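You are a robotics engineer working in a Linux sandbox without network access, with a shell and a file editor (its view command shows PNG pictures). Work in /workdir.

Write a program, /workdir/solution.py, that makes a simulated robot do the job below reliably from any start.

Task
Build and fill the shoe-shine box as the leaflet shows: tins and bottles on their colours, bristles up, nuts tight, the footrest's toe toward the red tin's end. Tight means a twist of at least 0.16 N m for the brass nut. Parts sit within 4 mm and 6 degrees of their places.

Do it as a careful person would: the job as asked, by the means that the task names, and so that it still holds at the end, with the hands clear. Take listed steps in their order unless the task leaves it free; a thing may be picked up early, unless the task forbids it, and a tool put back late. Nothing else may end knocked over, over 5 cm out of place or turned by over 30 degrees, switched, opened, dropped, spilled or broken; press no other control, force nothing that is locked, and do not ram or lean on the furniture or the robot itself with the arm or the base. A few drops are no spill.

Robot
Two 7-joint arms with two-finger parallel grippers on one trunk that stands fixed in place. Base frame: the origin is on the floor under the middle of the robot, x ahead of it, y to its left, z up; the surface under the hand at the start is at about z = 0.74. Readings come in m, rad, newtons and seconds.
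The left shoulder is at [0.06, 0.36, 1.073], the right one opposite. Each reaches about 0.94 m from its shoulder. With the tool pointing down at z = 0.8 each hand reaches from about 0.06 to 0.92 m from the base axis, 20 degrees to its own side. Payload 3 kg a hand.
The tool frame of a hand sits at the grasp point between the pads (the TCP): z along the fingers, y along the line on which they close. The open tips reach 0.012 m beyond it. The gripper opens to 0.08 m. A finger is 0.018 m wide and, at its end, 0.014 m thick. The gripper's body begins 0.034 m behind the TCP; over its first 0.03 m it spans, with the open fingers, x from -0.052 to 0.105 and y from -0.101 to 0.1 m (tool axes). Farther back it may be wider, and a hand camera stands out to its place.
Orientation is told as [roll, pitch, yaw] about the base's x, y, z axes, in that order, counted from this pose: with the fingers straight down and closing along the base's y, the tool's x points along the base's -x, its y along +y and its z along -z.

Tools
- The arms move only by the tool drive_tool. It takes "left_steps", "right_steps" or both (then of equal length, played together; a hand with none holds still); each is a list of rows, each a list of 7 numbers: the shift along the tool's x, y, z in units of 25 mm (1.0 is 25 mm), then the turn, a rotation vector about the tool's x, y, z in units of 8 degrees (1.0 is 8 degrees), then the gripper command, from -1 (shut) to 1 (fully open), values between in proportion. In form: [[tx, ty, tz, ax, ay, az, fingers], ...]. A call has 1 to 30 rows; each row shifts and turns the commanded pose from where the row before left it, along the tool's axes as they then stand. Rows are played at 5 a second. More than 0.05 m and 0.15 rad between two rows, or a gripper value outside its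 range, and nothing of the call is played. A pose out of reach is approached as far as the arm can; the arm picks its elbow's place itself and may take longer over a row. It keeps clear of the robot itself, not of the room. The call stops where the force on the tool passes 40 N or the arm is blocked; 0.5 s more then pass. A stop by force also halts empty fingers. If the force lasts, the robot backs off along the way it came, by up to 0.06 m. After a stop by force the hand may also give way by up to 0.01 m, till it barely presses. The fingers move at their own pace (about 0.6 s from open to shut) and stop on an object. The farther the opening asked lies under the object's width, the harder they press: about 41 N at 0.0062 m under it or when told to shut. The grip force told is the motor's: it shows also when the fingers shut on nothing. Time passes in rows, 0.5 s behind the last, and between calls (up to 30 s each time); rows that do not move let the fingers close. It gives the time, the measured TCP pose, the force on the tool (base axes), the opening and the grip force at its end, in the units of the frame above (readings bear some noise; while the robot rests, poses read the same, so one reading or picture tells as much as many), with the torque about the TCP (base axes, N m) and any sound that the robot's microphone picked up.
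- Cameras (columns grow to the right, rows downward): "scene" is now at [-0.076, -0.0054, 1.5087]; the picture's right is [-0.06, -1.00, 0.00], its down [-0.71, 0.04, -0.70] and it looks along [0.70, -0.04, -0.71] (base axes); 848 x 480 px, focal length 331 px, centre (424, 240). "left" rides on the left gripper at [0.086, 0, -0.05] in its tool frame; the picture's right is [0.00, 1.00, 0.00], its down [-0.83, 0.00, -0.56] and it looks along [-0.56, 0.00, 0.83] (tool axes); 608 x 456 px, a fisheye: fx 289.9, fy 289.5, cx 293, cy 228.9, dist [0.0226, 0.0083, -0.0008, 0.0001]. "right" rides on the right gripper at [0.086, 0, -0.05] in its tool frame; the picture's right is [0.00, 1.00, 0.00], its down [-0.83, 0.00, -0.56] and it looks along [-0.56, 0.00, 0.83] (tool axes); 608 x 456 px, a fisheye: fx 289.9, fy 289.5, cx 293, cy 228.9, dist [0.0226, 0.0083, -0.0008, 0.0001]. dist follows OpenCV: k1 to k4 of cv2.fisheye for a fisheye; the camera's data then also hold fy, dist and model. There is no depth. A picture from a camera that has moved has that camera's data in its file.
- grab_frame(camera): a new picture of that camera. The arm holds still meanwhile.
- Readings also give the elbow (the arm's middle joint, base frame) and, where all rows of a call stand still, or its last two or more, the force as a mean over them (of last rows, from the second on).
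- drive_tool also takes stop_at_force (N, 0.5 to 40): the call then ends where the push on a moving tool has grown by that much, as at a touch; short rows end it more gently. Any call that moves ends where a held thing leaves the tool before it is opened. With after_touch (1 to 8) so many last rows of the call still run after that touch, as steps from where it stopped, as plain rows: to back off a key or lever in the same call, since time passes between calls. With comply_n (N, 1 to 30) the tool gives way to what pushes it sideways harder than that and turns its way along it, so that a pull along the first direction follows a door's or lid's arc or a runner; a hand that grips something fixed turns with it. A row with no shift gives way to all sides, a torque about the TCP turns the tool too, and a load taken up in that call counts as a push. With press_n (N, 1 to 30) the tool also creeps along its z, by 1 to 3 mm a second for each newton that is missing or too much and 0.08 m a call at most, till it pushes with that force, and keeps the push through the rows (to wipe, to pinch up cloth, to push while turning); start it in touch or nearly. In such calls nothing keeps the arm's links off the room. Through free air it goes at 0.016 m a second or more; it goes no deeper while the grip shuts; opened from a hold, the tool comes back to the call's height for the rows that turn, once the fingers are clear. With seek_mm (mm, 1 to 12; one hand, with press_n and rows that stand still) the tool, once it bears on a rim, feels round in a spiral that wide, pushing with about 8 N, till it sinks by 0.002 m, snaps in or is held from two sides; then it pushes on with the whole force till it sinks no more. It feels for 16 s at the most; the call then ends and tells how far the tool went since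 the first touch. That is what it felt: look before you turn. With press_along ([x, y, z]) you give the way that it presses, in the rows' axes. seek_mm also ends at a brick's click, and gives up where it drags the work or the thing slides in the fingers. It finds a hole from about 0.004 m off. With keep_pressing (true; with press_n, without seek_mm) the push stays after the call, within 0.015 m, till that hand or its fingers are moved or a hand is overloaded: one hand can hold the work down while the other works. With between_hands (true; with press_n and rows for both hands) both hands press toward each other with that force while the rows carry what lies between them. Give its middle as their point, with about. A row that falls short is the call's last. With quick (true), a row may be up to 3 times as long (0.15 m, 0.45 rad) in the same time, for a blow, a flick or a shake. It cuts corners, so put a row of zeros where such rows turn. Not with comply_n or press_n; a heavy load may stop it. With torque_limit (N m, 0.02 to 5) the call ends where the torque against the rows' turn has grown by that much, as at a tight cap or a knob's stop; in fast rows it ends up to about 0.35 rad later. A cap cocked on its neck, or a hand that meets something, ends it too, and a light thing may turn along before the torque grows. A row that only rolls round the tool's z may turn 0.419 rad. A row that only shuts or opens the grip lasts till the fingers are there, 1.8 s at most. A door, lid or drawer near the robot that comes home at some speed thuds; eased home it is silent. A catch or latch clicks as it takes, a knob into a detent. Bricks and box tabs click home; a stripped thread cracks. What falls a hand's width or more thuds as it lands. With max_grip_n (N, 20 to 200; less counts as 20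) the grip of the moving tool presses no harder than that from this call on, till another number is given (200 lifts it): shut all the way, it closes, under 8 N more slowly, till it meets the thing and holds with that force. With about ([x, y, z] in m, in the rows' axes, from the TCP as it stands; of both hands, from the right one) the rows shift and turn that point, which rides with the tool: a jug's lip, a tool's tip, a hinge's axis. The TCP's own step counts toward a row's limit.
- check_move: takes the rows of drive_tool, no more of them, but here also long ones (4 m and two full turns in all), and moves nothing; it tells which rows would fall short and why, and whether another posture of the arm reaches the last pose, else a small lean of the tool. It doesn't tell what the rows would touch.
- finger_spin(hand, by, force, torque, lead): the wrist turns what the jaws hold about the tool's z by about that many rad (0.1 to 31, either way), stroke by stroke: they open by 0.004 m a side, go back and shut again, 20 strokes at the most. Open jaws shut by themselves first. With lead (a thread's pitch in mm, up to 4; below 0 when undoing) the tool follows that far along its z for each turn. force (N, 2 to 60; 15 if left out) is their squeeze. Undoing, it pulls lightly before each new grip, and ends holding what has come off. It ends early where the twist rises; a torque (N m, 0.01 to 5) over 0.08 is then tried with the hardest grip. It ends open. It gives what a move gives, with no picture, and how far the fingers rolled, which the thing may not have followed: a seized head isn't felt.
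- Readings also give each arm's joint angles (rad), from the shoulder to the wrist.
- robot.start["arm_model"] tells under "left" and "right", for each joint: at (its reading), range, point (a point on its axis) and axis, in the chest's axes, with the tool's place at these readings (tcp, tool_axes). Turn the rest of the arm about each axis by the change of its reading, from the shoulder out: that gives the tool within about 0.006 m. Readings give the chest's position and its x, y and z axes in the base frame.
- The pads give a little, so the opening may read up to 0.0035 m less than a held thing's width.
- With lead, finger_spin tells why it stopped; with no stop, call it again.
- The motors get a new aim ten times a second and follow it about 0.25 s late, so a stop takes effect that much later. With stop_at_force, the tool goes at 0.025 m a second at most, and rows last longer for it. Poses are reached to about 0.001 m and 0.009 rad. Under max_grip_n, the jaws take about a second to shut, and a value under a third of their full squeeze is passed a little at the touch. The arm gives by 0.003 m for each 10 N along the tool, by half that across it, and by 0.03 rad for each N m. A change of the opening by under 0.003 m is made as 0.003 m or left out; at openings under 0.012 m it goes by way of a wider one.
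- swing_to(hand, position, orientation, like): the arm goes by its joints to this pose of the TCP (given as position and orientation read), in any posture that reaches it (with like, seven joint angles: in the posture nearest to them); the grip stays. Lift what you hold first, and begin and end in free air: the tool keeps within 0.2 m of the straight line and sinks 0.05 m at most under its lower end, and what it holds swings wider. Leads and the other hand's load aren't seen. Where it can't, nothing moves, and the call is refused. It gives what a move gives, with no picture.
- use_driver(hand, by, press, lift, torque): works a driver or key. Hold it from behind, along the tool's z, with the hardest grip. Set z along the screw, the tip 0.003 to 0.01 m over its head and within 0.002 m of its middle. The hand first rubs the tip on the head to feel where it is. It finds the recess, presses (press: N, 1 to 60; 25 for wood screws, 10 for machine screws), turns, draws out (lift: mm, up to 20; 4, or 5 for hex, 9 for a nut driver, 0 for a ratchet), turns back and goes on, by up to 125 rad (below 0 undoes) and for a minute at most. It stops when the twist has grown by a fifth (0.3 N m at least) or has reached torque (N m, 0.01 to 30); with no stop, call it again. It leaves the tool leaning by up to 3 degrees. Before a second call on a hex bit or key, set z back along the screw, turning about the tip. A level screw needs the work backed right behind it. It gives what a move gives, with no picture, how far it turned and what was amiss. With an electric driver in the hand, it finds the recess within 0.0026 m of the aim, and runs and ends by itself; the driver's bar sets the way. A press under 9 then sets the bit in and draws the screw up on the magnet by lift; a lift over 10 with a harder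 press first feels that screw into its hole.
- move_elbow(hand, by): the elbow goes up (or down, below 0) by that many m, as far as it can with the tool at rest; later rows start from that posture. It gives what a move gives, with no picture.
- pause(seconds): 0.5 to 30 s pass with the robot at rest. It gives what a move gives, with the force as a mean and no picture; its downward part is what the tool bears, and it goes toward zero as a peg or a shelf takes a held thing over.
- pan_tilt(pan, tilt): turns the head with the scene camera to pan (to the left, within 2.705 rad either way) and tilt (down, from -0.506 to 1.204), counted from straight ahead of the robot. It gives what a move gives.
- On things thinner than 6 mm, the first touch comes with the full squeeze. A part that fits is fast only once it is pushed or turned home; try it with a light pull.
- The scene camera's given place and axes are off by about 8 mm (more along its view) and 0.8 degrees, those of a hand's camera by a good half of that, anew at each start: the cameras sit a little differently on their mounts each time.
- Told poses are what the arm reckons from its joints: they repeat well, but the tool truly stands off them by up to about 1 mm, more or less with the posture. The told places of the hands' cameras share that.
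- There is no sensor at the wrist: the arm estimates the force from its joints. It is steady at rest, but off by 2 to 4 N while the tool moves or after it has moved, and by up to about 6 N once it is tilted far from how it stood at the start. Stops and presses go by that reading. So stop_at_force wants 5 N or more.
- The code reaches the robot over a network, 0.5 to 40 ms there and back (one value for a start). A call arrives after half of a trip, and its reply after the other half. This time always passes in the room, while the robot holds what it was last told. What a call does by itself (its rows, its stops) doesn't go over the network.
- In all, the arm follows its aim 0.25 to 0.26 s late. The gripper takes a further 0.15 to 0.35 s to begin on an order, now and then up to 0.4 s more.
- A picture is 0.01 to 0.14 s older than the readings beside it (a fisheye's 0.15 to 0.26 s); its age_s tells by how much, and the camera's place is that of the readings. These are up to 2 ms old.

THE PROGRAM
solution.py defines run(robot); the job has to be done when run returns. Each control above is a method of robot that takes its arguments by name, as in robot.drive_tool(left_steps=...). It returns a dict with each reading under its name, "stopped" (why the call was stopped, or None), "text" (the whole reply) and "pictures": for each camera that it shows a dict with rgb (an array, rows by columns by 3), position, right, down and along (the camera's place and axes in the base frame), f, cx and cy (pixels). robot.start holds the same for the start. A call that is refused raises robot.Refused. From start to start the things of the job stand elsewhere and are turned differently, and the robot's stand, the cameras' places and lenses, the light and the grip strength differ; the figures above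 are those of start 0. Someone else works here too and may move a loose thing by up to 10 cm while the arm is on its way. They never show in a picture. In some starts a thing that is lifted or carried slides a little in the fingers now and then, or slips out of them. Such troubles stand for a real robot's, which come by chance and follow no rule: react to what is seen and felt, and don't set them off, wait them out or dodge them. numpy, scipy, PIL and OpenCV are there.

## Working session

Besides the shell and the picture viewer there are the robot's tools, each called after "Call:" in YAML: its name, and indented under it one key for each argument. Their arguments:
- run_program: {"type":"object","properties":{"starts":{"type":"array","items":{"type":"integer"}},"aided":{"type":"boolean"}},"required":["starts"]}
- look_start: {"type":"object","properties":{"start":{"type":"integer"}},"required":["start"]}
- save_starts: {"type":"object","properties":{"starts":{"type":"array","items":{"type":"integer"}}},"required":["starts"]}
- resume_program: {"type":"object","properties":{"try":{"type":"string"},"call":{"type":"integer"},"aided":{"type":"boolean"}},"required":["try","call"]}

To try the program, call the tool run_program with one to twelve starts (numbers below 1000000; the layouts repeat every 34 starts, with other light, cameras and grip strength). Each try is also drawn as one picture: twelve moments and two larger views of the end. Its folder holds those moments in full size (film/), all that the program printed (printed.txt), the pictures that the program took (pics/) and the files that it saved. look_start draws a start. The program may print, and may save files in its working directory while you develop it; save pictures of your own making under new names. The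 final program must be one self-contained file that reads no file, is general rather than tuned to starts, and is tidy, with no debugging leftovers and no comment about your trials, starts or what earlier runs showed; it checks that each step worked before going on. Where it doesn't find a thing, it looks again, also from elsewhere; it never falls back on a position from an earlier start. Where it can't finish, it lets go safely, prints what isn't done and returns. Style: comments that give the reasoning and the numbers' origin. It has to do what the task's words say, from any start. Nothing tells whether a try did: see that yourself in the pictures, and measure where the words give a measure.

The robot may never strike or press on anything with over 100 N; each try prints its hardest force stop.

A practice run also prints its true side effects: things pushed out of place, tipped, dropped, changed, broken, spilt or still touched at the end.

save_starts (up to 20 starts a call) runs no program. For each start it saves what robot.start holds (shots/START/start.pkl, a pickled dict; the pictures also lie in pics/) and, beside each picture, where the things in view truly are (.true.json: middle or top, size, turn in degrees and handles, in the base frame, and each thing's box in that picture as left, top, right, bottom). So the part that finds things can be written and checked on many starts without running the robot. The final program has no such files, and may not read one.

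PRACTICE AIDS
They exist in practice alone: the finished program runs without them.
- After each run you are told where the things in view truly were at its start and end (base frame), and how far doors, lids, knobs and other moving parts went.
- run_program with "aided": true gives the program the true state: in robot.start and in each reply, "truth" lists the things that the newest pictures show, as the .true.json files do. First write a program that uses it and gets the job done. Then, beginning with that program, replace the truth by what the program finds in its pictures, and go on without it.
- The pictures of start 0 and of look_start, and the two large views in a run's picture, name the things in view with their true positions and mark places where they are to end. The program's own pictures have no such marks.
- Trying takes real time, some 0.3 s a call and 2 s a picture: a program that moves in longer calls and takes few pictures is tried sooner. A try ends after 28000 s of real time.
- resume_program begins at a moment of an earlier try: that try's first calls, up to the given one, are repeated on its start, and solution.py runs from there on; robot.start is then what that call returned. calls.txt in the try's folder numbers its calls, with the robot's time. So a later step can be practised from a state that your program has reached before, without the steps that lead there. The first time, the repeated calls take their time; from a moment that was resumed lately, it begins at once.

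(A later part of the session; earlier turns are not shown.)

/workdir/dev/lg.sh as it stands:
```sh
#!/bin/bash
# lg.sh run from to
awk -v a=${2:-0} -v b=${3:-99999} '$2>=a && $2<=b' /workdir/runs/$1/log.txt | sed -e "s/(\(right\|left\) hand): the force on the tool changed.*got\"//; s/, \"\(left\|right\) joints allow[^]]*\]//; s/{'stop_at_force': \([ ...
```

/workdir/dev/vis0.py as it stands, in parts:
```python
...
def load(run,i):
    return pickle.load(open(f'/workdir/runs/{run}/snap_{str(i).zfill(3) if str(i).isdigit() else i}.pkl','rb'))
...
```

```bash
cd /workdir/dev; cat src/30_vision.py src/35_base.py; cat src/45_find.py
```

```text
# ---------------------------------------------------------------------------
# Pictures, and fitting shapes to their edges
# ---------------------------------------------------------------------------

EDGES_KEPT = 5


class View:
    """One picture with its camera. mount is the correction of the camera's told place, gain that of its colours."""

    def __init__(self, picture, mount, in_front=(), gain=1.0):
        self.rgb, self.gain = picture['rgb'].astype(np.float32), gain
        self.told = frame(picture['position'])
        axes = np.stack([picture['right'], picture['down'], picture['along']], 1)
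        self.told[:3, :3] = Rotation.from_matrix(axes).as_matrix()
        self.mount, self.in_front = mount, list(in_front)
        self.focal = np.array([picture['f'], picture.get('fy', picture['f'])])
        self.middle = np.array([picture['cx'], picture['cy']])
        self.fisheye = picture.get('dist')
        self.smooth = cv2.GaussianBlur(self.rgb, (0, 0), 0.7)
        self.slopes = [cv2.Sobel(self.smooth, cv2.CV_32F, *axis, scale=1 / 8) for axis in ((1, 0), (0, 1))]

    @property
    def pose(self):
        return self.told @ self.mount

    def evidence(self):
        return evidence_of(self)

    def rebase(self, axes):
        """Expresses the view in new axes, which are given in the old ones."""
        self.told = inverse(axes) @ self.told
        self.in_front = [(shape, inverse(axes) @ pose) for shape, pose in self.in_front]

    def pixels(self, local):
        """Pixels of points given in the camera's axes."""
        if self.fisheye is None:
            return local[..., :2] / np.maximum(local[..., 2:], 1e-6) * self.focal + self.middle
        radius = np.hypot(local[..., 0], local[..., 1]) + 1e-12
        angle = np.arctan2(radius, local[..., 2])
        k, square = self.fisheye, angle * angle
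        bent = angle * (1 + square * (k[0] + square * (k[1] + square * (k[2] + square * k[3]))))
        return local[..., :2] * (bent / radius)[..., None] * self.focal + self.middle

    def project(self, points):
        return self.pixels(carry(inverse(self.pose), points))

    def rays(self, pixels):
        """The directions in which these pixels of a fisheye look."""
        angles = np.linspace(0, 1.5, 100)
        bent = self.pixels(np.c_[np.sin(angles), 0 * angles, np.cos(angles)])[:, 0]
        flat = (pixels - self.middle) / self.focal
        angle = np.interp(np.linalg.norm(flat, axis=-1), (bent - self.middle[0]) / self.focal[0], angles)[..., None]
        return np.concatenate([unit(flat) * np.sin(angle), np.cos(angle)], -1) @ self.pose[:3, :3].T

    def shows(self, pixels):
        """The fisheye's picture is black beyond 1.1 focal lengths from its middle."""
        rows, columns = self.rgb.shape[:2]
        inside = (pixels >= 3).all(-1) & (pixels[..., 0] < columns - 4) & (pixels[..., 1] < rows - 4)
        if self.fisheye is not None:
            inside &= np.linalg.norm((pixels - self.middle) / self.focal, axis=-1) < 1.07
        return inside

    def clear(self, points, others=()):
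        """Which points are in the picture and hidden neither by a hand nor by one of the others."""
        clear = self.shows(self.project(points))
        for (shape, pose), grow in [(o, 2.5 * MM) for o in self.in_front] + [(o, 0.0) for o in others]:
            back = inverse(pose)
            eye, local = carry(back, self.pose[:3, 3]), carry(back, points[clear])
            clear[clear] = ~shape.hides(local + 1.5 * MM * unit(eye - local), eye, grow)
        return clear

    def edges_across(self, pixels, normals, reach):
        """The clearest edges on a line across each pixel: how far off (px), how clear (0 to 1)."""
        steps = np.arange(-reach - 1, reach + 1.01, 0.5)
        line = pixels[:, None] + normals[:, None] * steps[:, None]
        du, dv = (sample(slope, line) for slope in self.slopes)
        nu, nv = normals[:, None, :1], normals[:, None, 1:]
        across = np.linalg.norm(du * nu + dv * nv, axis=2)
        along = np.linalg.norm(dv * nu - du * nv, axis=2)
        before, here, after = across[:, :-2], across[:, 1:-1], across[:, 2:]
        peak = (here > before) & (here >= after)
        offsets = steps[1:-1] + 0.25 * (after - before) / np.where(peak, 2 * here - before - after, 1) * peak
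        # An edge counts by its contrast, so that one in the shade counts too. The grain reaches
        # about 2 grey levels per px; an edge that runs at a slant to the outline is another one.
        brightness = np.linalg.norm(sample(self.smooth, line[:, 1:-1]), axis=2)
        contrast = np.maximum(here - 1.5 * along[:, 1:-1] - 1.5, 0) * peak / (brightness + 40)
        best = np.argsort(-contrast, axis=1)[:, :EDGES_KEPT]
        contrast = np.take_along_axis(contrast, best, 1)
        return np.take_along_axis(offsets, best, 1), contrast / (contrast + 0.04)


def sample(image, pixels):
    """Bilinear samples at a 2-D array of pixels."""
    return cv2.remap(image, pixels.astype(np.float32), None, cv2.INTER_LINEAR, borderMode=cv2.BORDER_REPLICATE)


def tints(rgb):
    """Brightness and two colour differences as logarithms, so that a colour cast only shifts them."""
    r, g, b = np.moveaxis(np.log(rgb + 15.0), -1, 0)
    return np.stack([g, 2 * (r - g), 2 * (g - b)], -1).astype(np.float32)


class Sighting:
    """The outline that a shape at a pose should show in a view, and the edges found near it."""

    def __init__(self, view, shape, pose, others, reach):
        self.view = view
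        local = inverse(view.pose) @ pose
        points, directions, silhouette = shape.outline(inverse(local)[:3, 3])
        pixels = view.pixels(carry(local, points))
        ahead = view.pixels(carry(local, points + 0.5 * MM * directions)) - pixels
        # An edge point stands for as much of the outline as it covers in the picture, 4 px at most.
        length = np.linalg.norm(ahead, axis=1) * EDGE_STEP / (0.5 * MM)
        keep = view.clear(carry(pose, points), others) & (length > 0.7)
        self.points, self.pixels, self.silhouette = points[keep], pixels[keep], silhouette[keep]
        self.normals = unit(ahead[keep])[:, ::-1] * (1, -1)
        self.weights = np.minimum(length[keep] / 4, 1)
        self.offsets, self.clarity = np.zeros((2, 0, EDGES_KEPT))
        if keep.any():
            self.offsets, self.clarity = view.edges_across(self.pixels, self.normals, reach)

    def moved(self, local):
        """How far (px) each point lies across the outline with the shape at this pose before the camera."""
        return np.sum((self.view.pixels(carry(local, self.points)) - self.pixels) * self.normals, 1)


def fit(seen, spreads, others=(), wide=False):
    """Finds the numbers x for which shapes match the edges in their views.

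    seen lists (view, shape, place): place(x) is the shape's pose for that view. spreads tells how
    far each number may be from 0. Every outline point is drawn to the edges near it by their
    clarity and nearness; "near" shrinks to 0.7 px, so stray edges drop out. That finds its way from
    about 5 px off; a wide fit starts from the best of many guesses and finds it from 16 px.
    Returns x and the share of the outline that lies on edges.
    """
    spreads = np.asarray(spreads, float)
    backs = [inverse(view.pose) for view, _, _ in seen]
    x = np.zeros(len(spreads))
    for near, reach in ((1.8, 16), (1.8, 6), (1.1, 4), (0.7, 3)) if wide else ((2.5, 7), (1.3, 4), (0.7, 3)):
        sightings = [Sighting(view, shape, place(x * spreads), others, reach) for view, shape, place in seen]

        def moved(x):
            return np.concatenate([s.moved(back @ place(x * spreads)) for s, back, (_, _, place) in zip(sightings, backs, seen)])

        offsets = np.vstack([s.offsets for s in sightings])
        clarity = np.vstack([s.clarity for s in sightings])
        # Neighbouring points share their errors, so about four of them count as one measurement.
        weights = np.concatenate([s.weights for s in sightings]) / 4
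        if weights.sum() < 2:
            return np.zeros(len(x)), 0.0
        slopes = np.stack([moved(x + 0.01 * step) / 0.01 for step in np.eye(len(x))], 1)

        def pulls(change, near):
            return clarity * np.exp(-0.5 * ((offsets - (slopes @ change)[:, None]) / near) ** 2)

        change = np.zeros(len(x))
        if reach > 10:
            guesses = np.random.default_rng(0).normal(size=(2000, len(x))) * np.linspace(0, 1.7, 2000)[:, None] ** 0.5
            change = max(guesses, key=lambda guess: weights @ np.log(pulls(guess, near).sum(1) + 0.25) - guess @ guess / 2)
        for _ in range(12):
            pull = pulls(change, near)
            pull *= (weights / near ** 2 / (pull.sum(1) + 0.25))[:, None]
            normal = slopes.T @ (slopes * pull.sum(1)[:, None]) + np.eye(len(x))
            change = np.linalg.solve(normal, slopes.T @ (pull * offsets).sum(1) - x)
        x = x + change
    return x * spreads, np.average(pulls(change, 1.0).max(1), weights=weights)


def fitted(views, shape, pose, spreads, others=(), wide=False, pivot=None):
    """A shape's pose as the views show it, and its support.

    spreads are three shifts (mm) and three turns (degrees) in the axes of pivot, or about the shape's centre.
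    A seventh lets the first view misjudge the distance by that many mm: from close by, a rounded rim
    makes a part look a few percent smaller than its shape.
    """
    centre = carry(pose, shape.centre)
    pivot = frame(centre) if pivot is None else pivot
    local, sight = inverse(pivot) @ pose, unit(centre - views[0].pose[:3, 3])

    def place(x):
        return pivot @ frame(x[:3], x[3:6]) @ local

    seen = [(view, shape, place) for view in views]
    if len(spreads) > 6:
        seen[0] = (views[0], shape, lambda x: frame(sight * x[6]) @ place(x))
    x, support = fit(seen, np.multiply(spreads, ([MM] * 3 + [DEG] * 3 + [MM])[:len(spreads)]), others, wide)
    return place(x), support


def tracked(views, shape, guesses, usual, rare, others, pivot=None):
    """Like fitted, for a shape that as a rule stays within usual of the first guess, but now and then strays farther.

    A far pose has to put five more measurements on edges than the near one; chance gives up to three.
    """
    near = fitted(views, shape, guesses[0], usual, others, False, pivot)

    def gain(found):
        measurements = sum(Sighting(view, shape, found[0], others, 3).weights.sum() for view in views) / 4
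        return 5 if found is near else (found[1] - near[1]) * measurements

    return max([near] + [fitted(views, shape, guess, rare, others, True, pivot) for guess in guesses], key=gain)
# ---------------------------------------------------------------------------
# Finding the base, and with it the true places of the cameras
# ---------------------------------------------------------------------------


def level_grid(pose, x_range, y_range, cell):
    """Points on the x-y plane of a pose: rows run along x, columns along y."""
    x, y = np.meshgrid(np.arange(*x_range, cell), np.arange(*y_range, cell), indexing='ij')
    return carry(pose, np.stack([x, y, np.zeros_like(x)], -1))


def match_base(view, guess, reach, yaws, cell):
    """Slides a drawing of the empty base over the view, flattened onto the guessed plane.

    Returns the correlation and the pose at the best match.
    """
    half = np.array([110, 160]) * MM
    plan = level_grid(np.eye(4), (-half[0], half[0]), (-half[1], half[1]), cell)
    drawing = np.tile(BOARD_COLOUR.astype(float), plan.shape[:2] + (1,))
    for solid in BASE.solids:
        if solid.colour:
            drawing[solid.depth(plan + UP * solid.corners[:, 2].max()) > -1e-6] = COLOURS[solid.colour][-3]
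    best = (-1.0, guess)
    for yaw in yaws:
        plane = guess @ turn(z=yaw)
        grid = level_grid(plane, *[(-h - reach, h + reach) for h in half], cell)
        flat = tints(sample(view.smooth, view.project(grid)))
        clear = view.clear(grid.reshape(-1, 3)).reshape(grid.shape[:2])
        flat[~clear] = flat[clear].mean(0) if clear.any() else 0
        _, score, _, (column, row) = cv2.minMaxLoc(cv2.matchTemplate(flat, tints(drawing), cv2.TM_CCOEFF_NORMED))
        best = max(best, (score, plane @ shift(row * cell - reach, column * cell - reach)), key=lambda found: found[0])
    return best


def calibrate(views, guess):
    """Finds the base's pose and corrects the camera's mount, from views at several turns of one hand.

    An error of the mount turns with the hand while the base stays, which tells the two apart.
    Returns the pose and the share of the base's outline that lies on edges.
    """
    mount = views[0].mount
    spreads = np.r_[[20 * MM] * 3, 0.3 * DEG, 0.3 * DEG, 5 * DEG, [5 * MM] * 3, [0.5 * DEG] * 3]

    def placer(view, base):
        # Moving the camera by a step looks like moving the base by the opposite step.
        camera = view.pose
        return lambda x: camera @ inverse(frame(x[6:9], x[9:12])) @ inverse(camera) @ nudged(base, x[:3], x[3:6])

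    # First each view by itself, then the numbers that put the discs where most views showed them.
    marks = np.array([[x * MM, y * MM, 0] for x, y in SEATS.values()])
    alone = []
    for view in views:
        _, rough = match_base(view, guess, 50 * MM, np.array([-4, 0, 4]) * DEG, 2 * MM)
        pose, support = fitted([view], BASE, rough, (4, 4, 5, 1, 1, 1), wide=True)
        if support > 0.25:
            alone.append((view, placer(view, guess), view.project(carry(pose, marks))))
    if len(alone) < 3:
        return guess, 0.0
    x = spreads * least_squares(
        lambda x: np.concatenate([x] + [(view.project(carry(place(x * spreads), marks)) - pixels).ravel()
                                        for view, place, pixels in alone]), np.zeros(12), loss='soft_l1').x
    base = nudged(guess, x[:3], x[3:6])
    mount[:] = mount @ frame(x[6:9], x[9:12])
    x, support = fit([(view, BASE, placer(view, base)) for view in views], spreads / 3)
    mount[:] = mount @ frame(x[6:9], x[9:12])
    return nudged(base, x[:3], x[3:6]), support
# ---------------------------------------------------------------------------
# Searching pictures for things whose place is not known
# ---------------------------------------------------------------------------

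CELL, TILE = 4 * MM, 24   # the search grid, and the cells along a side of the tiles that it is done in
SLANTS = 8                # edges are told apart by their direction in steps of 22.5 degrees
MATERIALS = [name for name in COLOURS if name not in ('board', 'table')]


def colour_evidence(rgb, heights):
    """For each material, from -1 to 1: how much better it explains these colours than the ground behind them does."""
    seen = tints(rgb)

    def density(name, spread):
        misses = (seen[..., None, :] - tints(np.array(COLOURS[name]))) / np.float32(spread)
        return np.exp(-0.5 * np.sum(misses * misses, -1)).mean(-1) / np.prod(spread)

    # The spreads are those measured on the parts, and on the evenly coloured board and table. The
    # cap keeps a part that has the ground's own colour from counting as absent.
    parts = {name: density(name, (0.28, 0.11, 0.15)) for name in MATERIALS}
    behind = np.select([heights > BOARD_Z, heights > TABLE_Z], [parts['walnut'], density('board', (0.18, 0.045, 0.07))],
                       density('table', (0.15, 0.04, 0.05)))
    background = np.minimum(0.6 * behind, 45) + 0.3 * np.mean(list(parts.values()), 0)
    return np.stack([np.tanh(0.5 * np.log((parts[name] + 0.5) / (background + 2))) for name in MATERIALS])


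def evidence_of(view):
    """Maps at half the picture's size: one for edges of each slant, then one for each material. 0 where the hand hides."""
    du, dv = view.slopes
    brightness = np.linalg.norm(view.smooth, axis=2)
    maps = []
    for angle in np.arange(SLANTS) * np.pi / SLANTS:
        c, s = np.float32(np.cos(angle)), np.float32(np.sin(angle))
        along, across = np.linalg.norm(du * c + dv * s, axis=2), np.linalg.norm(dv * c - du * s, axis=2)
        contrast = np.maximum(across - 1.5 * along - 1.5, 0) / (brightness + 40)
        # Edges are widened to half a grid cell either way, and count less amid print or bristles.
        clarity = cv2.dilate(contrast / (contrast + 0.04), np.ones((3, 3)))[::2, ::2]
        maps.append(2 * (clarity - 0.7 * cv2.GaussianBlur(clarity, (0, 0), 6) - 0.12))
    eye, rays = view.pose[:3, 3], view.rays(2.0 * np.moveaxis(np.indices(maps[0].shape)[::-1], 0, -1))
    heights = ground(eye + rays * (BOARD_Z - eye[2]) / np.minimum(rays[..., 2:], -0.1))
    maps = np.concatenate([maps, 0.6 * colour_evidence(view.smooth[::2, ::2] * view.gain, heights)]).astype(np.float32)
    clear = view.clear(eye + 0.3 * rays[::2, ::2].reshape(-1, 3)).reshape(rays[::2, ::2].shape[:2])
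    return maps * cv2.erode(np.kron(clear, np.ones((2, 2), np.float32)), np.ones((3, 3)), borderValue=0)


def even_directions(count):
    z, angle = 1 - (2 * np.arange(count) + 1) / count, np.arange(count) * np.pi * (3 - np.sqrt(5))
    return np.c_[np.sqrt(1 - z * z)[:, None] * np.c_[np.cos(angle), np.sin(angle)], z]


SIGHTS = even_directions(160)


@functools.cache
def marks_of(shape, sight):
    """What a shape shows from one of the SIGHTS: 48 points on edges and 24 on faces, each with its direction and its map."""
    eye = shape.centre + 0.3 * SIGHTS[sight]

    def some(weights, count):
        return np.searchsorted(np.cumsum(weights), (np.arange(count) + 0.5) / count * np.sum(weights))

    points, directions, silhouette = shape.outline(eye)
    edges = some(np.linalg.norm(np.cross(directions, SIGHTS[sight]), axis=1) * (1 + silhouette), 48)
    spots, colours = shape.faces(eye)
    faces = some(np.ones(len(spots)), 24)
    return np.vstack([np.c_[points[edges] - shape.centre, directions[edges], np.full(48, -1)],
                      np.c_[spots[faces] - shape.centre, np.zeros((24, 3)), [SLANTS + MATERIALS.index(c) for c in colours[faces]]]])


def sweep(views, shape, stances, region, levels, count):
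    """Tries a shape in each stance on each cell of a region (x0, x1, y0, y1). Returns the best few poses.

    A stance is a pose with the shape's centre over the origin and its lowest point at height 0.
    levels(points) gives the heights on which it may stand there.
    """
    steps = (np.arange(TILE) - (TILE - 1) / 2) * CELL
    cells = np.array([(x, y, 0) for x in steps for y in steps])
    # Nine knots of a tile are projected exactly, its cells by a parabola through them.
    knots = np.array([(x, y, 0) for x in (-1, 0, 1) for y in (-1, 0, 1)]) * steps[-1]
    t = steps / steps[-1]
    blend = np.kron(*[np.array([t * (t - 1) / 2, 1 - t * t, t * (t + 1) / 2], np.float32)] * 2)
    turns, centres = stances[:, :3, :3], stances[:, :3, :3] @ shape.centre + stances[:, :3, 3]
    x0, x1, y0, y1 = region
    found = []
    for x, y in itertools.product(*[np.arange(low, high, TILE * CELL) - steps[0] for low, high in ((x0, x1), (y0, y1))]):
        for level in levels(1.3 * knots + (x, y, 0)):
            middle = np.array([x, y, level])
            scores, seen = np.zeros((len(stances), len(cells)), np.float32), np.zeros(len(cells))
            for view in views:
                rows = view.evidence.shape[1]
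                shown = sample(view.evidence[0], view.project(cells + middle + centres[0])[None] / 2)[0] != 0
                if shown.mean() < 0.05:
                    continue
                sights = np.argmax((view.pose[:3, 3] - middle - centres[0]) @ turns @ SIGHTS.T, 1)
                marks = np.array([marks_of(shape, sight) for sight in sights])
                points = marks[..., :3] @ turns.transpose(0, 2, 1) + (centres + middle)[:, None]
                pixels = view.project(points[:, :, None] + knots) / 2
                ahead = view.project(points + MM * marks[..., 3:6] @ turns.transpose(0, 2, 1)) / 2 - pixels[:, :, 4]
                slant = np.round(np.arctan2(ahead[..., 1], ahead[..., 0]) * SLANTS / np.pi) % SLANTS
                top = rows * np.where(marks[..., 6] < 0, slant, marks[..., 6]).astype(np.float32).reshape(-1, 1)
                u, v = (pixels[..., axis].astype(np.float32).reshape(-1, 9) @ blend for axis in (0, 1))
                values = cv2.remap(np.vstack(view.evidence), u, np.clip(v, 0, rows - 1, out=v) + top, cv2.INTER_NEAREST)
                scores += values.reshape(len(stances), -1, len(cells)).mean(1)
                seen += shown
            best = scores.max(0) / (seen + 1) * ((cells[:, 0] + x < x1) & (cells[:, 1] + y < y1))
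            peaks = np.flatnonzero((best == maximum_filter(best.reshape(TILE, TILE), 5).ravel()) & (best > 0))
            found += [(best[k], frame(cells[k] + middle) @ stances[scores[:, k].argmax()]) for k in peaks]
    chosen = []
    for _, pose in sorted(found, key=lambda peak: -peak[0]):
        if len(chosen) < count and all(np.linalg.norm(carry(pose - other, shape.centre)) > 10 * MM for other in chosen):
            chosen.append(pose)
    return chosen


def stances_of(shape, lean, yaws):
    poses = np.array([turn(z=yaw) @ lean @ frame(-shape.centre) for yaw in yaws])
    return shift(z=-carry(poses[0], shape.corners)[:, 2].min()) @ poses


def likeness(views, shape, pose, others):
    """How well a shape at a pose explains the views, and how much of it they show (1 for all of it in one view).

    A part that is there gives 0.4 to 0.9, bare ground about 0.
    """
    total = shown = 0.0
    for view in views:
        spots, colours = shape.faces(carry(inverse(pose), view.pose[:3, 3]))
        spots = carry(pose, spots)
        clear = view.clear(spots, others)
        sighting = Sighting(view, shape, pose, others, 3)
        if clear.any() and sighting.weights.sum() > 6:
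            edges = np.average((sighting.clarity * np.exp(-0.5 * sighting.offsets ** 2)).max(1), weights=sighting.weights)
            u, v = np.round(view.project(spots[clear]) / 2).astype(int).T
            colour = view.evidence[[SLANTS + MATERIALS.index(name) for name in colours[clear]], v, u].mean()
            total, shown = total + clear.mean() * (edges + 0.7 * colour), shown + clear.mean()
    return total / (shown + 0.1), shown
```

```bash
cd /workdir/dev; ls ../runs | tail -12; ls ../runs/014_start61 | head -20; ./lg.sh 014_start61 900 | grep -v " base " | tail -70
```

```text
010_start9
011_start0
012_start1
012_start11
013_start0
013_start1
013_start22
013_start6
014_start40
014_start46
014_start49
014_start61
calls.txt
film
film.png
log.txt
pics
printed.txt
solution.py
v_001.pkl
v_002.pkl
v_003.pkl
v_004.pkl
v_005.pkl
v_006.pkl
v_007.pkl
v_008.pkl
v_009.pkl
v_010.pkl
v_011.pkl
v_012.pkl
v_013.pkl
 478 955.8 look 100 right gap 22.0 q7 119 miss 0.3 0.1
 478 955.8 refit end board 0.74 d[-0.4 0.2 0.1] a0.4 err[-0.8 0.3 0.1] T0 Y-90.0
 487 963.8 TROUBLE carry the fingers met something on their way to the end board
 487 963.8 recover
 491 968.9 hunt end board 0.2700
 491 968.9 review [4.2 255.3 0. ] 0.1450 0.2700
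 494 972.6 look 101 right gap 79.4 q7 114 miss 0.2 0.1
 497 975.1 look 102 right gap 79.4 q7 114 miss 0.2 0.1
 500 977.3 look 103 right gap 79.4 q7 113 miss 0.5 0.2
 500 977.3 refit end board 0.53 d[-1.8 -0.6 0.1] a0.5 err[-1.8 -0.6 0.1] T0 Y-90.0
 500 977.3 found end board [4.7 256.6 -13.8] t0.2 y90.1 0.70 err[-0.4 1.4 0.2] T0 Y-90.0
 500 977.3 search took 7 leaflet [182.4 6.8 -21.5] t0.1 y3.5
 500 977.3 carry end board left c6.2 g[-30. 0. 106.] l-40 place
 504 993.9 look 104 left gap 21.4 q7 -110 miss 0.5 0.2
 504 993.9 refit end board 0.63 d[0.7 0.8 -0.1] a0.2 err[0.3 2.2 0.1] T0 Y-90.0
 504 993.9 refit end board 0.70 d[0.5 1.1 0.2] a1.4 err[-1.4 0.5 0.3] T0 Y-90.0
 508 1001.0 set_down left [-0.5 -127.2 -0.4] t0.1 y0.0 P:end board
 510 1008.3 * drive_tool {} {'stopped': 'stopped in row 18 (left hand): the force on the tool passed its limit at 49 N (the readings are from after the stop) (hand on the
 510 1008.3 TROUBLE set_down the left arm was stopped: stopped in row 18 (left hand): the force on the tool passed its limit at 49 N (the readings are from after the stop
 512 1010.8 set_down left [5.3 257.1 -13.9] t0.1 y-90.0
 514 1016.7 side 0.0s [-123.8 185.3 216.8] t150.0 y-150.0
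 517 1018.9 look 105 left gap 12.1 q7 -65 miss 3.8 1.0
 519 1020.2 look 106 right gap 79.4 q7 120 miss 0.3 0.0
 519 1020.2 hold end board 2 0.59 [-0.8 0.2 2. ] [0.1 0.3 0.1] before err[0.3 1.7 -0.3] after err[0.4 -0.1 -1.4] T1 Y-89.0
 519 1020.2 lower left [5.3 257.1 -13.9] t0.1 y-90.0 0.0160
 525 1028.0 look 107 left gap 12.1 q7 -66 miss 0.8 0.1
 527 1029.4 look 108 right gap 79.4 q7 120 miss 0.4 0.0
 527 1029.4 hold end board 2 0.54 [-0.4 -0. 0.8] [-0. 0.3 0. ] before err[0.4 -0. -0.8] after err[0.5 -0.7 -1.4] T0 Y-90.0
 528 1032.0 -> -0.0009
 533 1036.9 look 109 left gap 18.0 q7 -70 miss 0.7 0.1
 535 1038.2 look 110 right gap 79.4 q7 120 miss 0.5 0.0
 535 1038.2 refit end board 0.75 d[-0.5 -0.4 -0.2] a0.3 err[-0.2 -1.5 0. ] T0 Y-90.0
 535 1038.2 TROUBLE carry the left arm was stopped: stopped in row 18 (left hand): the force on the tool passed its limit at 49 N (the readings are from after the stop) (
 535 1038.2 recover
 543 1048.6 carry end board left c6.8 g[30. 0. 106.] l40 place
 547 1057.3 look 111 left gap 21.1 q7 87 miss 0.8 0.2
 547 1057.3 refit end board 0.63 d[-0.1 0.3 0.3] a0.3 err[-0.3 -1.2 0.3] T0 Y-90.0
 547 1057.3 refit end board 0.74 d[0.6 -1.3 0. ] a0.9 err[-0.8 -0.9 0.3] T0 Y-90.0
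 551 1064.6 set_down left [-0.8 -129.5 -0.6] t0.1 y180.0 P:end board
 554 1075.6 side 0.5s None
 556 1077.1 look 112 left gap 12.1 q7 -43 miss 0.3 0.2
 558 1078.5 look 113 right gap 79.4 q7 119 miss 0.4 0.0
 558 1078.5 hold end board 2 0.70 [-1.3 0. 1.5] [0.1 0.4 0. ] before err[-0. 0.1 1. ] after err[0.4 -1. -0.2] T48 Y46.0
 558 1078.5 lower left [0.3 -128.4 -0.3] t0.1 y179.9 0.0420
 565 1084.5 TROUBLE lower the hand does not get to where the end board goes
 565 1084.5 TROUBLE set_down the hand does not get to where the end board goes
 567 1087.0 set_down left [4.5 257.1 -13.7] t0.3 y90.1
 570 1097.9 side 0.0s [-123.3 182.5 214.9] t150.0 y-150.0
 573 1100.3 look 114 left gap 12.1 q7 90 miss 0.8 0.2
 575 1101.7 look 115 right gap 79.4 q7 120 miss 0.2 0.0
 575 1101.7 hold end board 2 0.50 [-0. 0.5 -0.4] [0.2 -0.5 0.2] before err[-0.4 -1.7 -1.3] after err[-0.8 -1.1 -1.3] T1 Y-90.0
 575 1101.7 lower left [4.5 257.1 -13.7] t0.3 y90.1 0.0160
 585 1114.8 look 116 left gap 12.1 q7 89 miss 0.5 0.4
 587 1116.1 look 117 right gap 79.4 q7 120 miss 0.1 0.2
 587 1116.1 hold end board 2 0.49 [0.6 -0.1 0.2] [0. -0.4 -0.1] before err[-0.9 -0.7 -1.1] after err[-0.7 -1. -1.1] T0 Y-90.0
 588 1118.8 -> -0.0015
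 593 1123.3 look 118 left gap 18.0 q7 87 miss 1.2 0.3
 595 1124.7 look 119 right gap 79.4 q7 120 miss 0.2 0.1
 595 1124.7 refit end board 0.69 d[-0.6 0.4 0.1] a0.2 err[-0.9 -0.8 0.8] T0 Y-90.0
 595 1124.7 TROUBLE carry the hand does not get to where the end board goes
 595 1124.7 recover
 603 1135.1 carry end board right c8.1 g[45. 0. 106.] l40 place
 607 1143.2 look 120 right gap 22.0 q7 119 miss 0.1 0.1
 607 1143.2 refit end board 0.75 d[-0.7 -0.5 -0.1] a0.1 err[-1.6 -1.3 0.8] T0 Y-90.0
 617 1151.6 TROUBLE carry the fingers met something on their way to the end board
 617 1151.6 recover
 621 1156.3 hunt end board 0.2700
 621 1156.3 review [4.4 257.7 0. ] 0.1450 0.2700
 622 1159.9 ENOUGH
 622 1159.9 END [('brown tin', 3), ('black tin', 2), ('white bottle', 7), ('end board', 5)] ['end board', 'end board', 'bridge', 'nut', 'nut', 'footrest']
```

```bash
cd /workdir/dev; ./lg.sh 014_start61 850 960 | grep -v " base " | tail -40; sed -n 470,492p ../runs/014_start61/calls.txt | cut -c1-330
```

```text
 416 855.1 look 87 right gap 5.3 q7 -60 miss 0.7 0.3
 418 856.5 look 88 left gap 80.0 q7 9 miss 3.8 0.8
 418 856.5 hold side board 2 0.61 [-0.6 -0.7 0.4] [-0.1 0.5 0.5] before err[-1.3 -0.4 0.8] after err[-0.1 0.1 -0. ] T0 Y-90.0
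 418 856.5 lower right [75.8 0.7 0.9] t0.2 y90.0 0.0420
 428 869.6 look 89 right gap 5.3 q7 -61 miss 0.2 0.2
 430 871.0 look 90 left gap 80.0 q7 9 miss 4.0 0.8
 430 871.0 hold side board 2 0.60 [-0.4 -0.4 0.4] [0.3 0.2 0. ] before err[-0.1 0.5 -0.3] after err[0.5 0.9 -0.8] T0 Y-90.0
 431 876.4 * drive_tool F7 row 19 } [0.0, 1.4, 1.6] 0.0053
 431 876.4 -> 0.0006
 436 880.9 look 91 right gap 12.4 q7 -60 miss 0.8 0.1
 438 882.3 look 92 left gap 80.0 q7 9 miss 4.0 0.8
 438 882.3 refit side board P 0.57 d[-0.7 0.6 -0.6] a0.3 err[-0. 0.1 -0.4] T0 Y-90.0
 438 882.3 carry side board left c1.4 g[-45. 0. 38.] l-10 place
 442 896.4 look 93 left gap 16.1 q7 -78 miss 3.4 0.9
 442 896.4 refit side board 0.73 d[1.8 0.2 0.1] a0.2 err[-0. 0.4 0.4] T0 Y-90.0
 442 896.4 refit end board 0.77 d[0.8 -0.3 -0. ] a0.2 err[-0.4 0.1 0. ] T0 Y-90.0
 447 904.9 set_down left [-76.3 0.5 0.4] t0.2 y-89.9 P:side board
 448 909.9 side 0.0s [-238.4 -30.2 186.7] t135.0 y142.2
 451 916.9 look 94 left gap 5.3 q7 -52 miss 0.9 0.3
 453 918.2 look 95 right gap 79.4 q7 72 miss 0.5 0.5
 453 918.2 hold side board 2 0.52 [-0.4 0.2 1.9] [-0.4 -0.2 0.3] before err[-0.1 -0. 1. ] after err[0.2 -0.8 -0.7] T0 Y-90.0
 453 918.2 lower left [-75.9 -0.1 0.1] t0.1 y-90.0 0.0420
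 463 931.2 look 96 left gap 5.3 q7 -51 miss 0.4 0.3
 465 932.5 look 97 right gap 79.4 q7 72 miss 0.5 0.5
 465 932.5 hold side board 2 0.53 [-0.4 -0.1 0.4] [0. 0.2 0. ] before err[0.3 0.1 0. ] after err[0.2 -0.2 -0.5] T0 Y-90.0
 466 937.9 * drive_tool F7 row 19 } [3.0, -0.5, -0.3] 0.0053
 466 937.9 -> 0.0002
 471 942.1 look 98 left gap 12.4 q7 -52 miss 0.8 0.0
 473 943.5 look 99 right gap 79.4 q7 72 miss 0.5 0.5
 473 943.5 refit side board P 0.57 d[-0.2 0.4 0. ] a0.8 err[0.1 -0.1 -0.7] T0 Y-90.0
 473 943.5 carry end board right c4.9 g[-45. 0. 106.] l-30 place
 478 955.8 look 100 right gap 22.0 q7 119 miss 0.3 0.1
 478 955.8 refit end board 0.74 d[-0.4 0.2 0.1] a0.4 err[-0.8 0.3 0.1] T0 Y-90.0
470 942.1 s pause
471 942.1 s grab_frame
472 943.5 s pause
473 943.5 s grab_frame
474 948.2 s drive_tool
475 951.8 s drive_tool
476 954.7 s drive_tool
477 955.8 s pause
478 955.8 s grab_frame
479 957.5 s drive_tool
480 958.2 s drive_tool
481 959.0 s drive_tool
482 959.7 s drive_tool
483 960.4 s drive_tool
484 961.1 s drive_tool
485 961.9 s drive_tool
486 962.8 s drive_tool
487 963.8 s drive_tool
488 965.3 s pause
489 966.6 s drive_tool
490 968.0 s drive_tool
491 968.9 s drive_tool
492 971.6 s drive_tool
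```

```bash
cd /workdir/dev; python3 - <<'E'
import pickle,numpy as np
np.set_printoptions(suppress=True,precision=4,linewidth=200)
s=pickle.load(open('/workdir/shots/0/start.pkl','rb'))
print(s.keys())
am=s['arm_model']
for side in ('left','right'):
    print(side)
    for k,v in am[side].items():
        if isinstance(v,list) and isinstance(v[0],dict):
            for j in v: print('  ',j)
        else: print(k,v)
print([k for k in am])
E
```

```text
dict_keys(['stopped', 'text', 'time', 'left_position', 'left_orientation', 'left_wrist_force', 'left_torque', 'left_finger_gap', 'left_grasp_force', 'left_joint angles', 'left_elbow', 'right_position', 'right_orientation', 'right_wrist_force', 'right_torque', 'right_finger_gap', 'right_grasp_force', 'right_joint angles', 'right_elbow', 'chest position', 'chest axes', 'head pan, tilt', 'pictures', 'arm_model'])
left
at [0.29234, -0.01414, 0.08465, 2.00486, 0.00122, 1.15122, 0.37664]
range [[-2.86234, 2.86234], [-1.72788, 1.72788], [-2.86234, 2.86234], [0.10472, 3.03687], [-2.86234, 2.86234], [-0.57596, 3.12414], [-3.64774, 2.07694]]
point [[0.06, 0.36, 0.0], [0.06, 0.36, 0.0], [0.0557, 0.3613, 0.316], [0.1324, 0.3309, 0.3171], [0.4897, 0.1896, 0.2359], [0.4897, 0.1896, 0.2359], [0.5715, 0.1573, 0.1288]]
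axis [[0.0, 0.0, -1.0], [0.2882, 0.9576, 0.0], [0.0135, -0.0041, -0.9999], [0.3681, 0.9298, 0.0012], [-0.8492, 0.3356, 0.4078], [0.3676, 0.93, 0.0001], [0.0004, -0.0002, 1.0]]
slides [False, False, False, False, False, False, False]
tcp [0.5715, 0.1573, 0.0288]
tool_axes [[-1.0, -0.0002, 0.0004], [-0.0002, 1.0, 0.0002], [-0.0004, 0.0002, -1.0]]
right
at [0.03578, -0.09599, 0.05533, 2.22652, 0.00628, 1.01124, 0.08744]
range [[-2.86234, 2.86234], [-1.72788, 1.72788], [-2.86234, 2.86234], [0.10472, 3.03687], [-2.86234, 2.86234], [-0.57596, 3.12414], [-3.64774, 2.07694]]
point [[0.06, -0.36, 0.0], [0.06, -0.36, 0.0], [0.0298, -0.3611, 0.3145], [0.1115, -0.3536, 0.3224], [0.4793, -0.3208, 0.1884], [0.4793, -0.3208, 0.1884], [0.5669, -0.3131, 0.0814]]
axis [[0.0, 0.0, 1.0], [-0.0357, 0.9994, 0.0], [-0.0957, -0.0034, 0.9954], [-0.0907, 0.9959, -0.0053], [0.8441, 0.074, -0.5311], [-0.0873, 0.9962, 0.0001], [-0.0003, 0.0001, -1.0]]
slides [False, False, False, False, False, False, False]
tcp [0.5669, -0.3131, -0.0186]
tool_axes [[-1.0, 0.0001, 0.0003], [0.0001, 1.0, 0.0001], [-0.0003, 0.0001, -1.0]]
['left', 'right']
```

```bash
cd /workdir; cat dev/lib.py; grep -rn "check_move" dev/*.py | head
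```

```text
import glob, os, pickle, sys, time
for _f in sorted(glob.glob('/workdir/dev/src/[0-8]*.py')):
    exec(compile(open(_f).read(), _f, 'exec'))
from vis0 import load, sheet
from explib import rot_of
np.set_printoptions(suppress=True, linewidth=200, precision=3)
def overlay(view, items, zoom=3, crop=None, others=(), gamma=0.7, size=None):
    pts=[Sighting(view,s,T,others,3) for s,T in items]
    allp=np.vstack([p.pixels for p in pts])
    if crop is None:
        if len(allp)==0: return np.zeros((10,10,3),np.uint8)
        lo=allp.min(0)-12; hi=allp.max(0)+12
    else: lo,hi=np.array(crop[:2],float),np.array(crop[2:],float)
    if size:
        c=(lo+hi)/2; zoom=min(size[0]/(hi-lo)[0],size[1]/(hi-lo)[1]); lo=c-np.array(size)/zoom/2; hi=c+np.array(size)/zoom/2
    w,h=np.round((hi-lo)*zoom).astype(int)
    A=np.array([[zoom,0,-lo[0]*zoom],[0,zoom,-lo[1]*zoom]])
    im=cv2.warpAffine(view.rgb,A,(int(w),int(h)),flags=cv2.INTER_CUBIC)
    im=(255*(np.clip(im,0,255)/255)**gamma).astype(np.uint8)
    for p in pts:
        for q,s in zip(p.pixels,p.silhouette):
            cv2.circle(im,tuple(np.round((q-lo)*zoom*16).astype(int).tolist()),20,(0,255,0) if s else (0,255,255),-1,cv2.LINE_AA,4)
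    return im
def d6(d): return frame(d[:3],d[3:6])

def shapefit(build, par, free, obs, blur=(2,1.5,1.1,0.8,0.7,0.7), psd=2.0, verbose=True, maxpts=None):
    """obs: list of dict(view, key, T, others); blocks: obs with the same key share a pose nudge (sd given), same mkey share a mount nudge"""
    global spread, SKIN_STEP, circle
    sp0, ss0, ci0 = spread, SKIN_STEP, circle
    SKIN_STEP=1.0
    rec=[]
    def sp_rec(a,b,step):
        o=sp0(a,b,step); rec.append(len(o)); return o
    def ci_rec(r,x=0.,y=0.):
        o=ci0(r,x,y); rec.append(len(o)); return o
    def sp_play(a,b,step):
        n=next(it); return a+(b-a)*((np.arange(n)+.5)/n)[:,None]
    def ci_play(r,x=0.,y=0.):
        n=next(it); an=np.arange(n)*2*np.pi/n; return np.c_[np.cos(an),np.sin(an)]*r*(1+(np.pi/n)**2/3)+(x,y)
    par=dict(par); p0=dict(par)
    keys={}
    for o in obs:
        for k in ('key','mkey'):
            if o.get(k) is not None: keys.setdefault(o[k],len(keys))
    nf=len(free); N=nf+6*len(keys); acc=np.zeros(N); sd=np.full(N,float(psd))
    for o in obs:
        if o.get('key') is not None: i=nf+6*keys[o['key']]; sd[i:i+6]=o['sd']
        if o.get('mkey') is not None: i=nf+6*keys[o['mkey']]; sd[i:i+6]=o['msd']
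    for near in blur:
        rec.clear(); spread,circle=sp_rec,ci_rec; S=build(**par); D=[]
        for k in free:
            it=iter(rec); spread,circle=sp_play,ci_play
            D.append((build(**{**par,k:par[k]+0.01}).edges[:,:3]-S.edges[:,:3])/0.01)
        spread,circle=sp0,ci0
        look={}
        for i,e in enumerate(S.edges): look[e[:3].tobytes()]=i
        Js=[];O=[];C=[];W=[]
        for o in obs:
            v=o['view']; s=Sighting(v,S,o['T'],o.get('others',()),round(2.5*near+1))
            if len(s.points)==0: continue
            idx=np.array([look[p.tobytes()] for p in s.points]); L=inverse(v.pose)@o['T']
            J=np.zeros((len(idx),N),np.float32)
            for j in range(nf): J[:,j]=np.sum((v.pixels(carry(L,s.points+D[j][idx]*0.01))-s.pixels)*s.normals,1)/0.01
            for j,e in enumerate(np.eye(6)*1e-5):
                if o.get('key') is not None: J[:,nf+6*keys[o['key']]+j]=s.moved(inverse(v.pose)@nudged(o['T'],e[:3],e[3:]))/1e-5
                if o.get('mkey') is not None: J[:,nf+6*keys[o['mkey']]+j]=s.moved(inverse(d6(e))@L)/1e-5
            Js.append(J*sd.astype(np.float32));O.append(s.offsets);C.append(s.clarity);W.append(s.weights)
        import scipy.sparse as sps
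        J=sps.vstack([sps.csr_matrix(j) for j in Js]).astype(float).tocsr();O=np.vstack(O);C=np.vstack(C);W=np.concatenate(W); ch=np.zeros(N)
        for _ in range(15):
            m=O-(J@ch)[:,None]; pull=C*np.exp(-.5*(m/near)**2); pull*=(W/(pull.sum(1)+.25))[:,None]
            A=(J.T@J.multiply((pull.sum(1)/(4*near**2))[:,None])).toarray()+np.eye(N)
            ch=np.linalg.solve(A,J.T@(pull*O).sum(1)/(4*near**2)-acc)
        acc+=ch; d=ch*sd
        for j,k in enumerate(free): par[k]+=d[j]
        done=set()
        for o in obs:
            if o.get('key') is not None and id(o['T']) not in done:
                done.add(id(o['T'])); e=d[nf+6*keys[o['key']]:][:6]; o['T'][:]=nudged(o['T'],e[:3],e[3:])
            if o.get('mkey') is not None and id(o['view'].mount) not in done:
                done.add(id(o['view'].mount)); o['view'].mount[:]=o['view'].mount@d6(d[nf+6*keys[o['mkey']]:][:6])
    err=np.sqrt(np.diag(np.linalg.inv(A)))*sd
    SKIN_STEP=ss0
    if verbose:
        print('support',np.average((C*np.exp(-.5*m**2)).max(1),weights=W).round(3),' '.join(f'{k}={par[k]:.2f}({err[j]:.2f})' for j,k in enumerate(free)))
    return par
def toolpose(d,h): 
    T=np.eye(4); T[:3,:3]=rot_of(d['reading'][h+'_orientation']); T[:3,3]=d['reading'][h+'_position']; return T
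def crude_hand(d,h):
    g=d['reading'][h+'_finger_gap']*500
    return [(Shape(block(-11,11,g-1,g+18,-12,13),block(-11,11,g+3,g+27,-36,-10),block(-11,11,-g+1,-g-18,-12,13),block(-11,11,-g-3,-g-27,-36,-10),block(-24,24,-103,103,-105,-32)),toolpose(d,h))]
RUNS=['007_start6','007_start12']+['009_start%d'%i for i in (0,7,10,17,18,23,24,25)]+['010_start%d'%i for i in (2,9,16,22,30,33)]
def truth(run):
    from lay import things
    return things(int(run.split('start')[1])%34)
def truebase(run):
    c=[t for t in truth(run) if t['name']=='bridge board'][0]['centre']; return shift(c[0]+.16,c[1],.766)
def getview(run,name,M):
    d=load(run,name); h='left' if name[0] in 'lr' and not name.startswith('right') else 'right'
    v=View(d['pic'],M,crude_hand(d,h)); v.tool=toolpose(d,h); v.gap=d['reading'][h+'_finger_gap']; return v
NAMES={'small black polish tin':'black tin','small brown polish tin':'brown tin','small red polish tin':'red tin','white lotion bottle':'white bottle','blue lotion bottle':'blue bottle','round dauber':'dauber','buffing brush':'brush','bridge board':'bridge','cast footrest':'footrest','brass nut':'nut','pale divider':'divider','side board':'side board','end board':'end board'}
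def calib(run,h='right'): return pickle.load(open('/workdir/dev/cal.pkl','rb'))[run,h]
def tpose(t,run,h='right'):
    B,_=calib(run,h); S=SHAPES[NAMES[t['name']]]
    return B@inverse(truebase(run))@frame(t['centre'],(0,0,t['yaw']*DEG))@frame(-S.centre)
def logged(f):
    d=pickle.load(open(f,'rb')); v=View.__new__(View); v.__dict__.update(d['view'])
    v.rgb=cv2.imdecode(d['png'],1).astype(np.float32); v.__dict__.pop('evidence',None)
    v.smooth=cv2.GaussianBlur(v.rgb,(0,0),.7); v.slopes=[cv2.Sobel(v.smooth,cv2.CV_32F,*a,scale=1/8) for a in ((1,0),(0,1))]
    v.in_front=[(hand_shape(round(d["gap"]*1000)),d['tool'])]; return v,d
def scene_of(d):
    sc=Scene(); sc.base.pose=d['base']; sc.leaflet.pose=d['leaflet']
    for t,(k,T,p) in zip(sc.things,d['things']): t.pose=T
    sc.take_stock(); return sc
def true_of(d,kind,near):
    c=[(carry(inverse(d['B']),t['centre']),t) for t in d['truth'] or [] if NAMES.get(t['name'])==kind]
    return min(c,key=lambda e:np.linalg.norm(e[0]-near)) if c else (None,None)
def vf(run,n): return '/workdir/runs/%s/v_%03d.pkl'%(run,n)
dev/e3.py:24:    print(robot.check_move(right_steps=[[-20,0,0,0,0,0,1]]))
```

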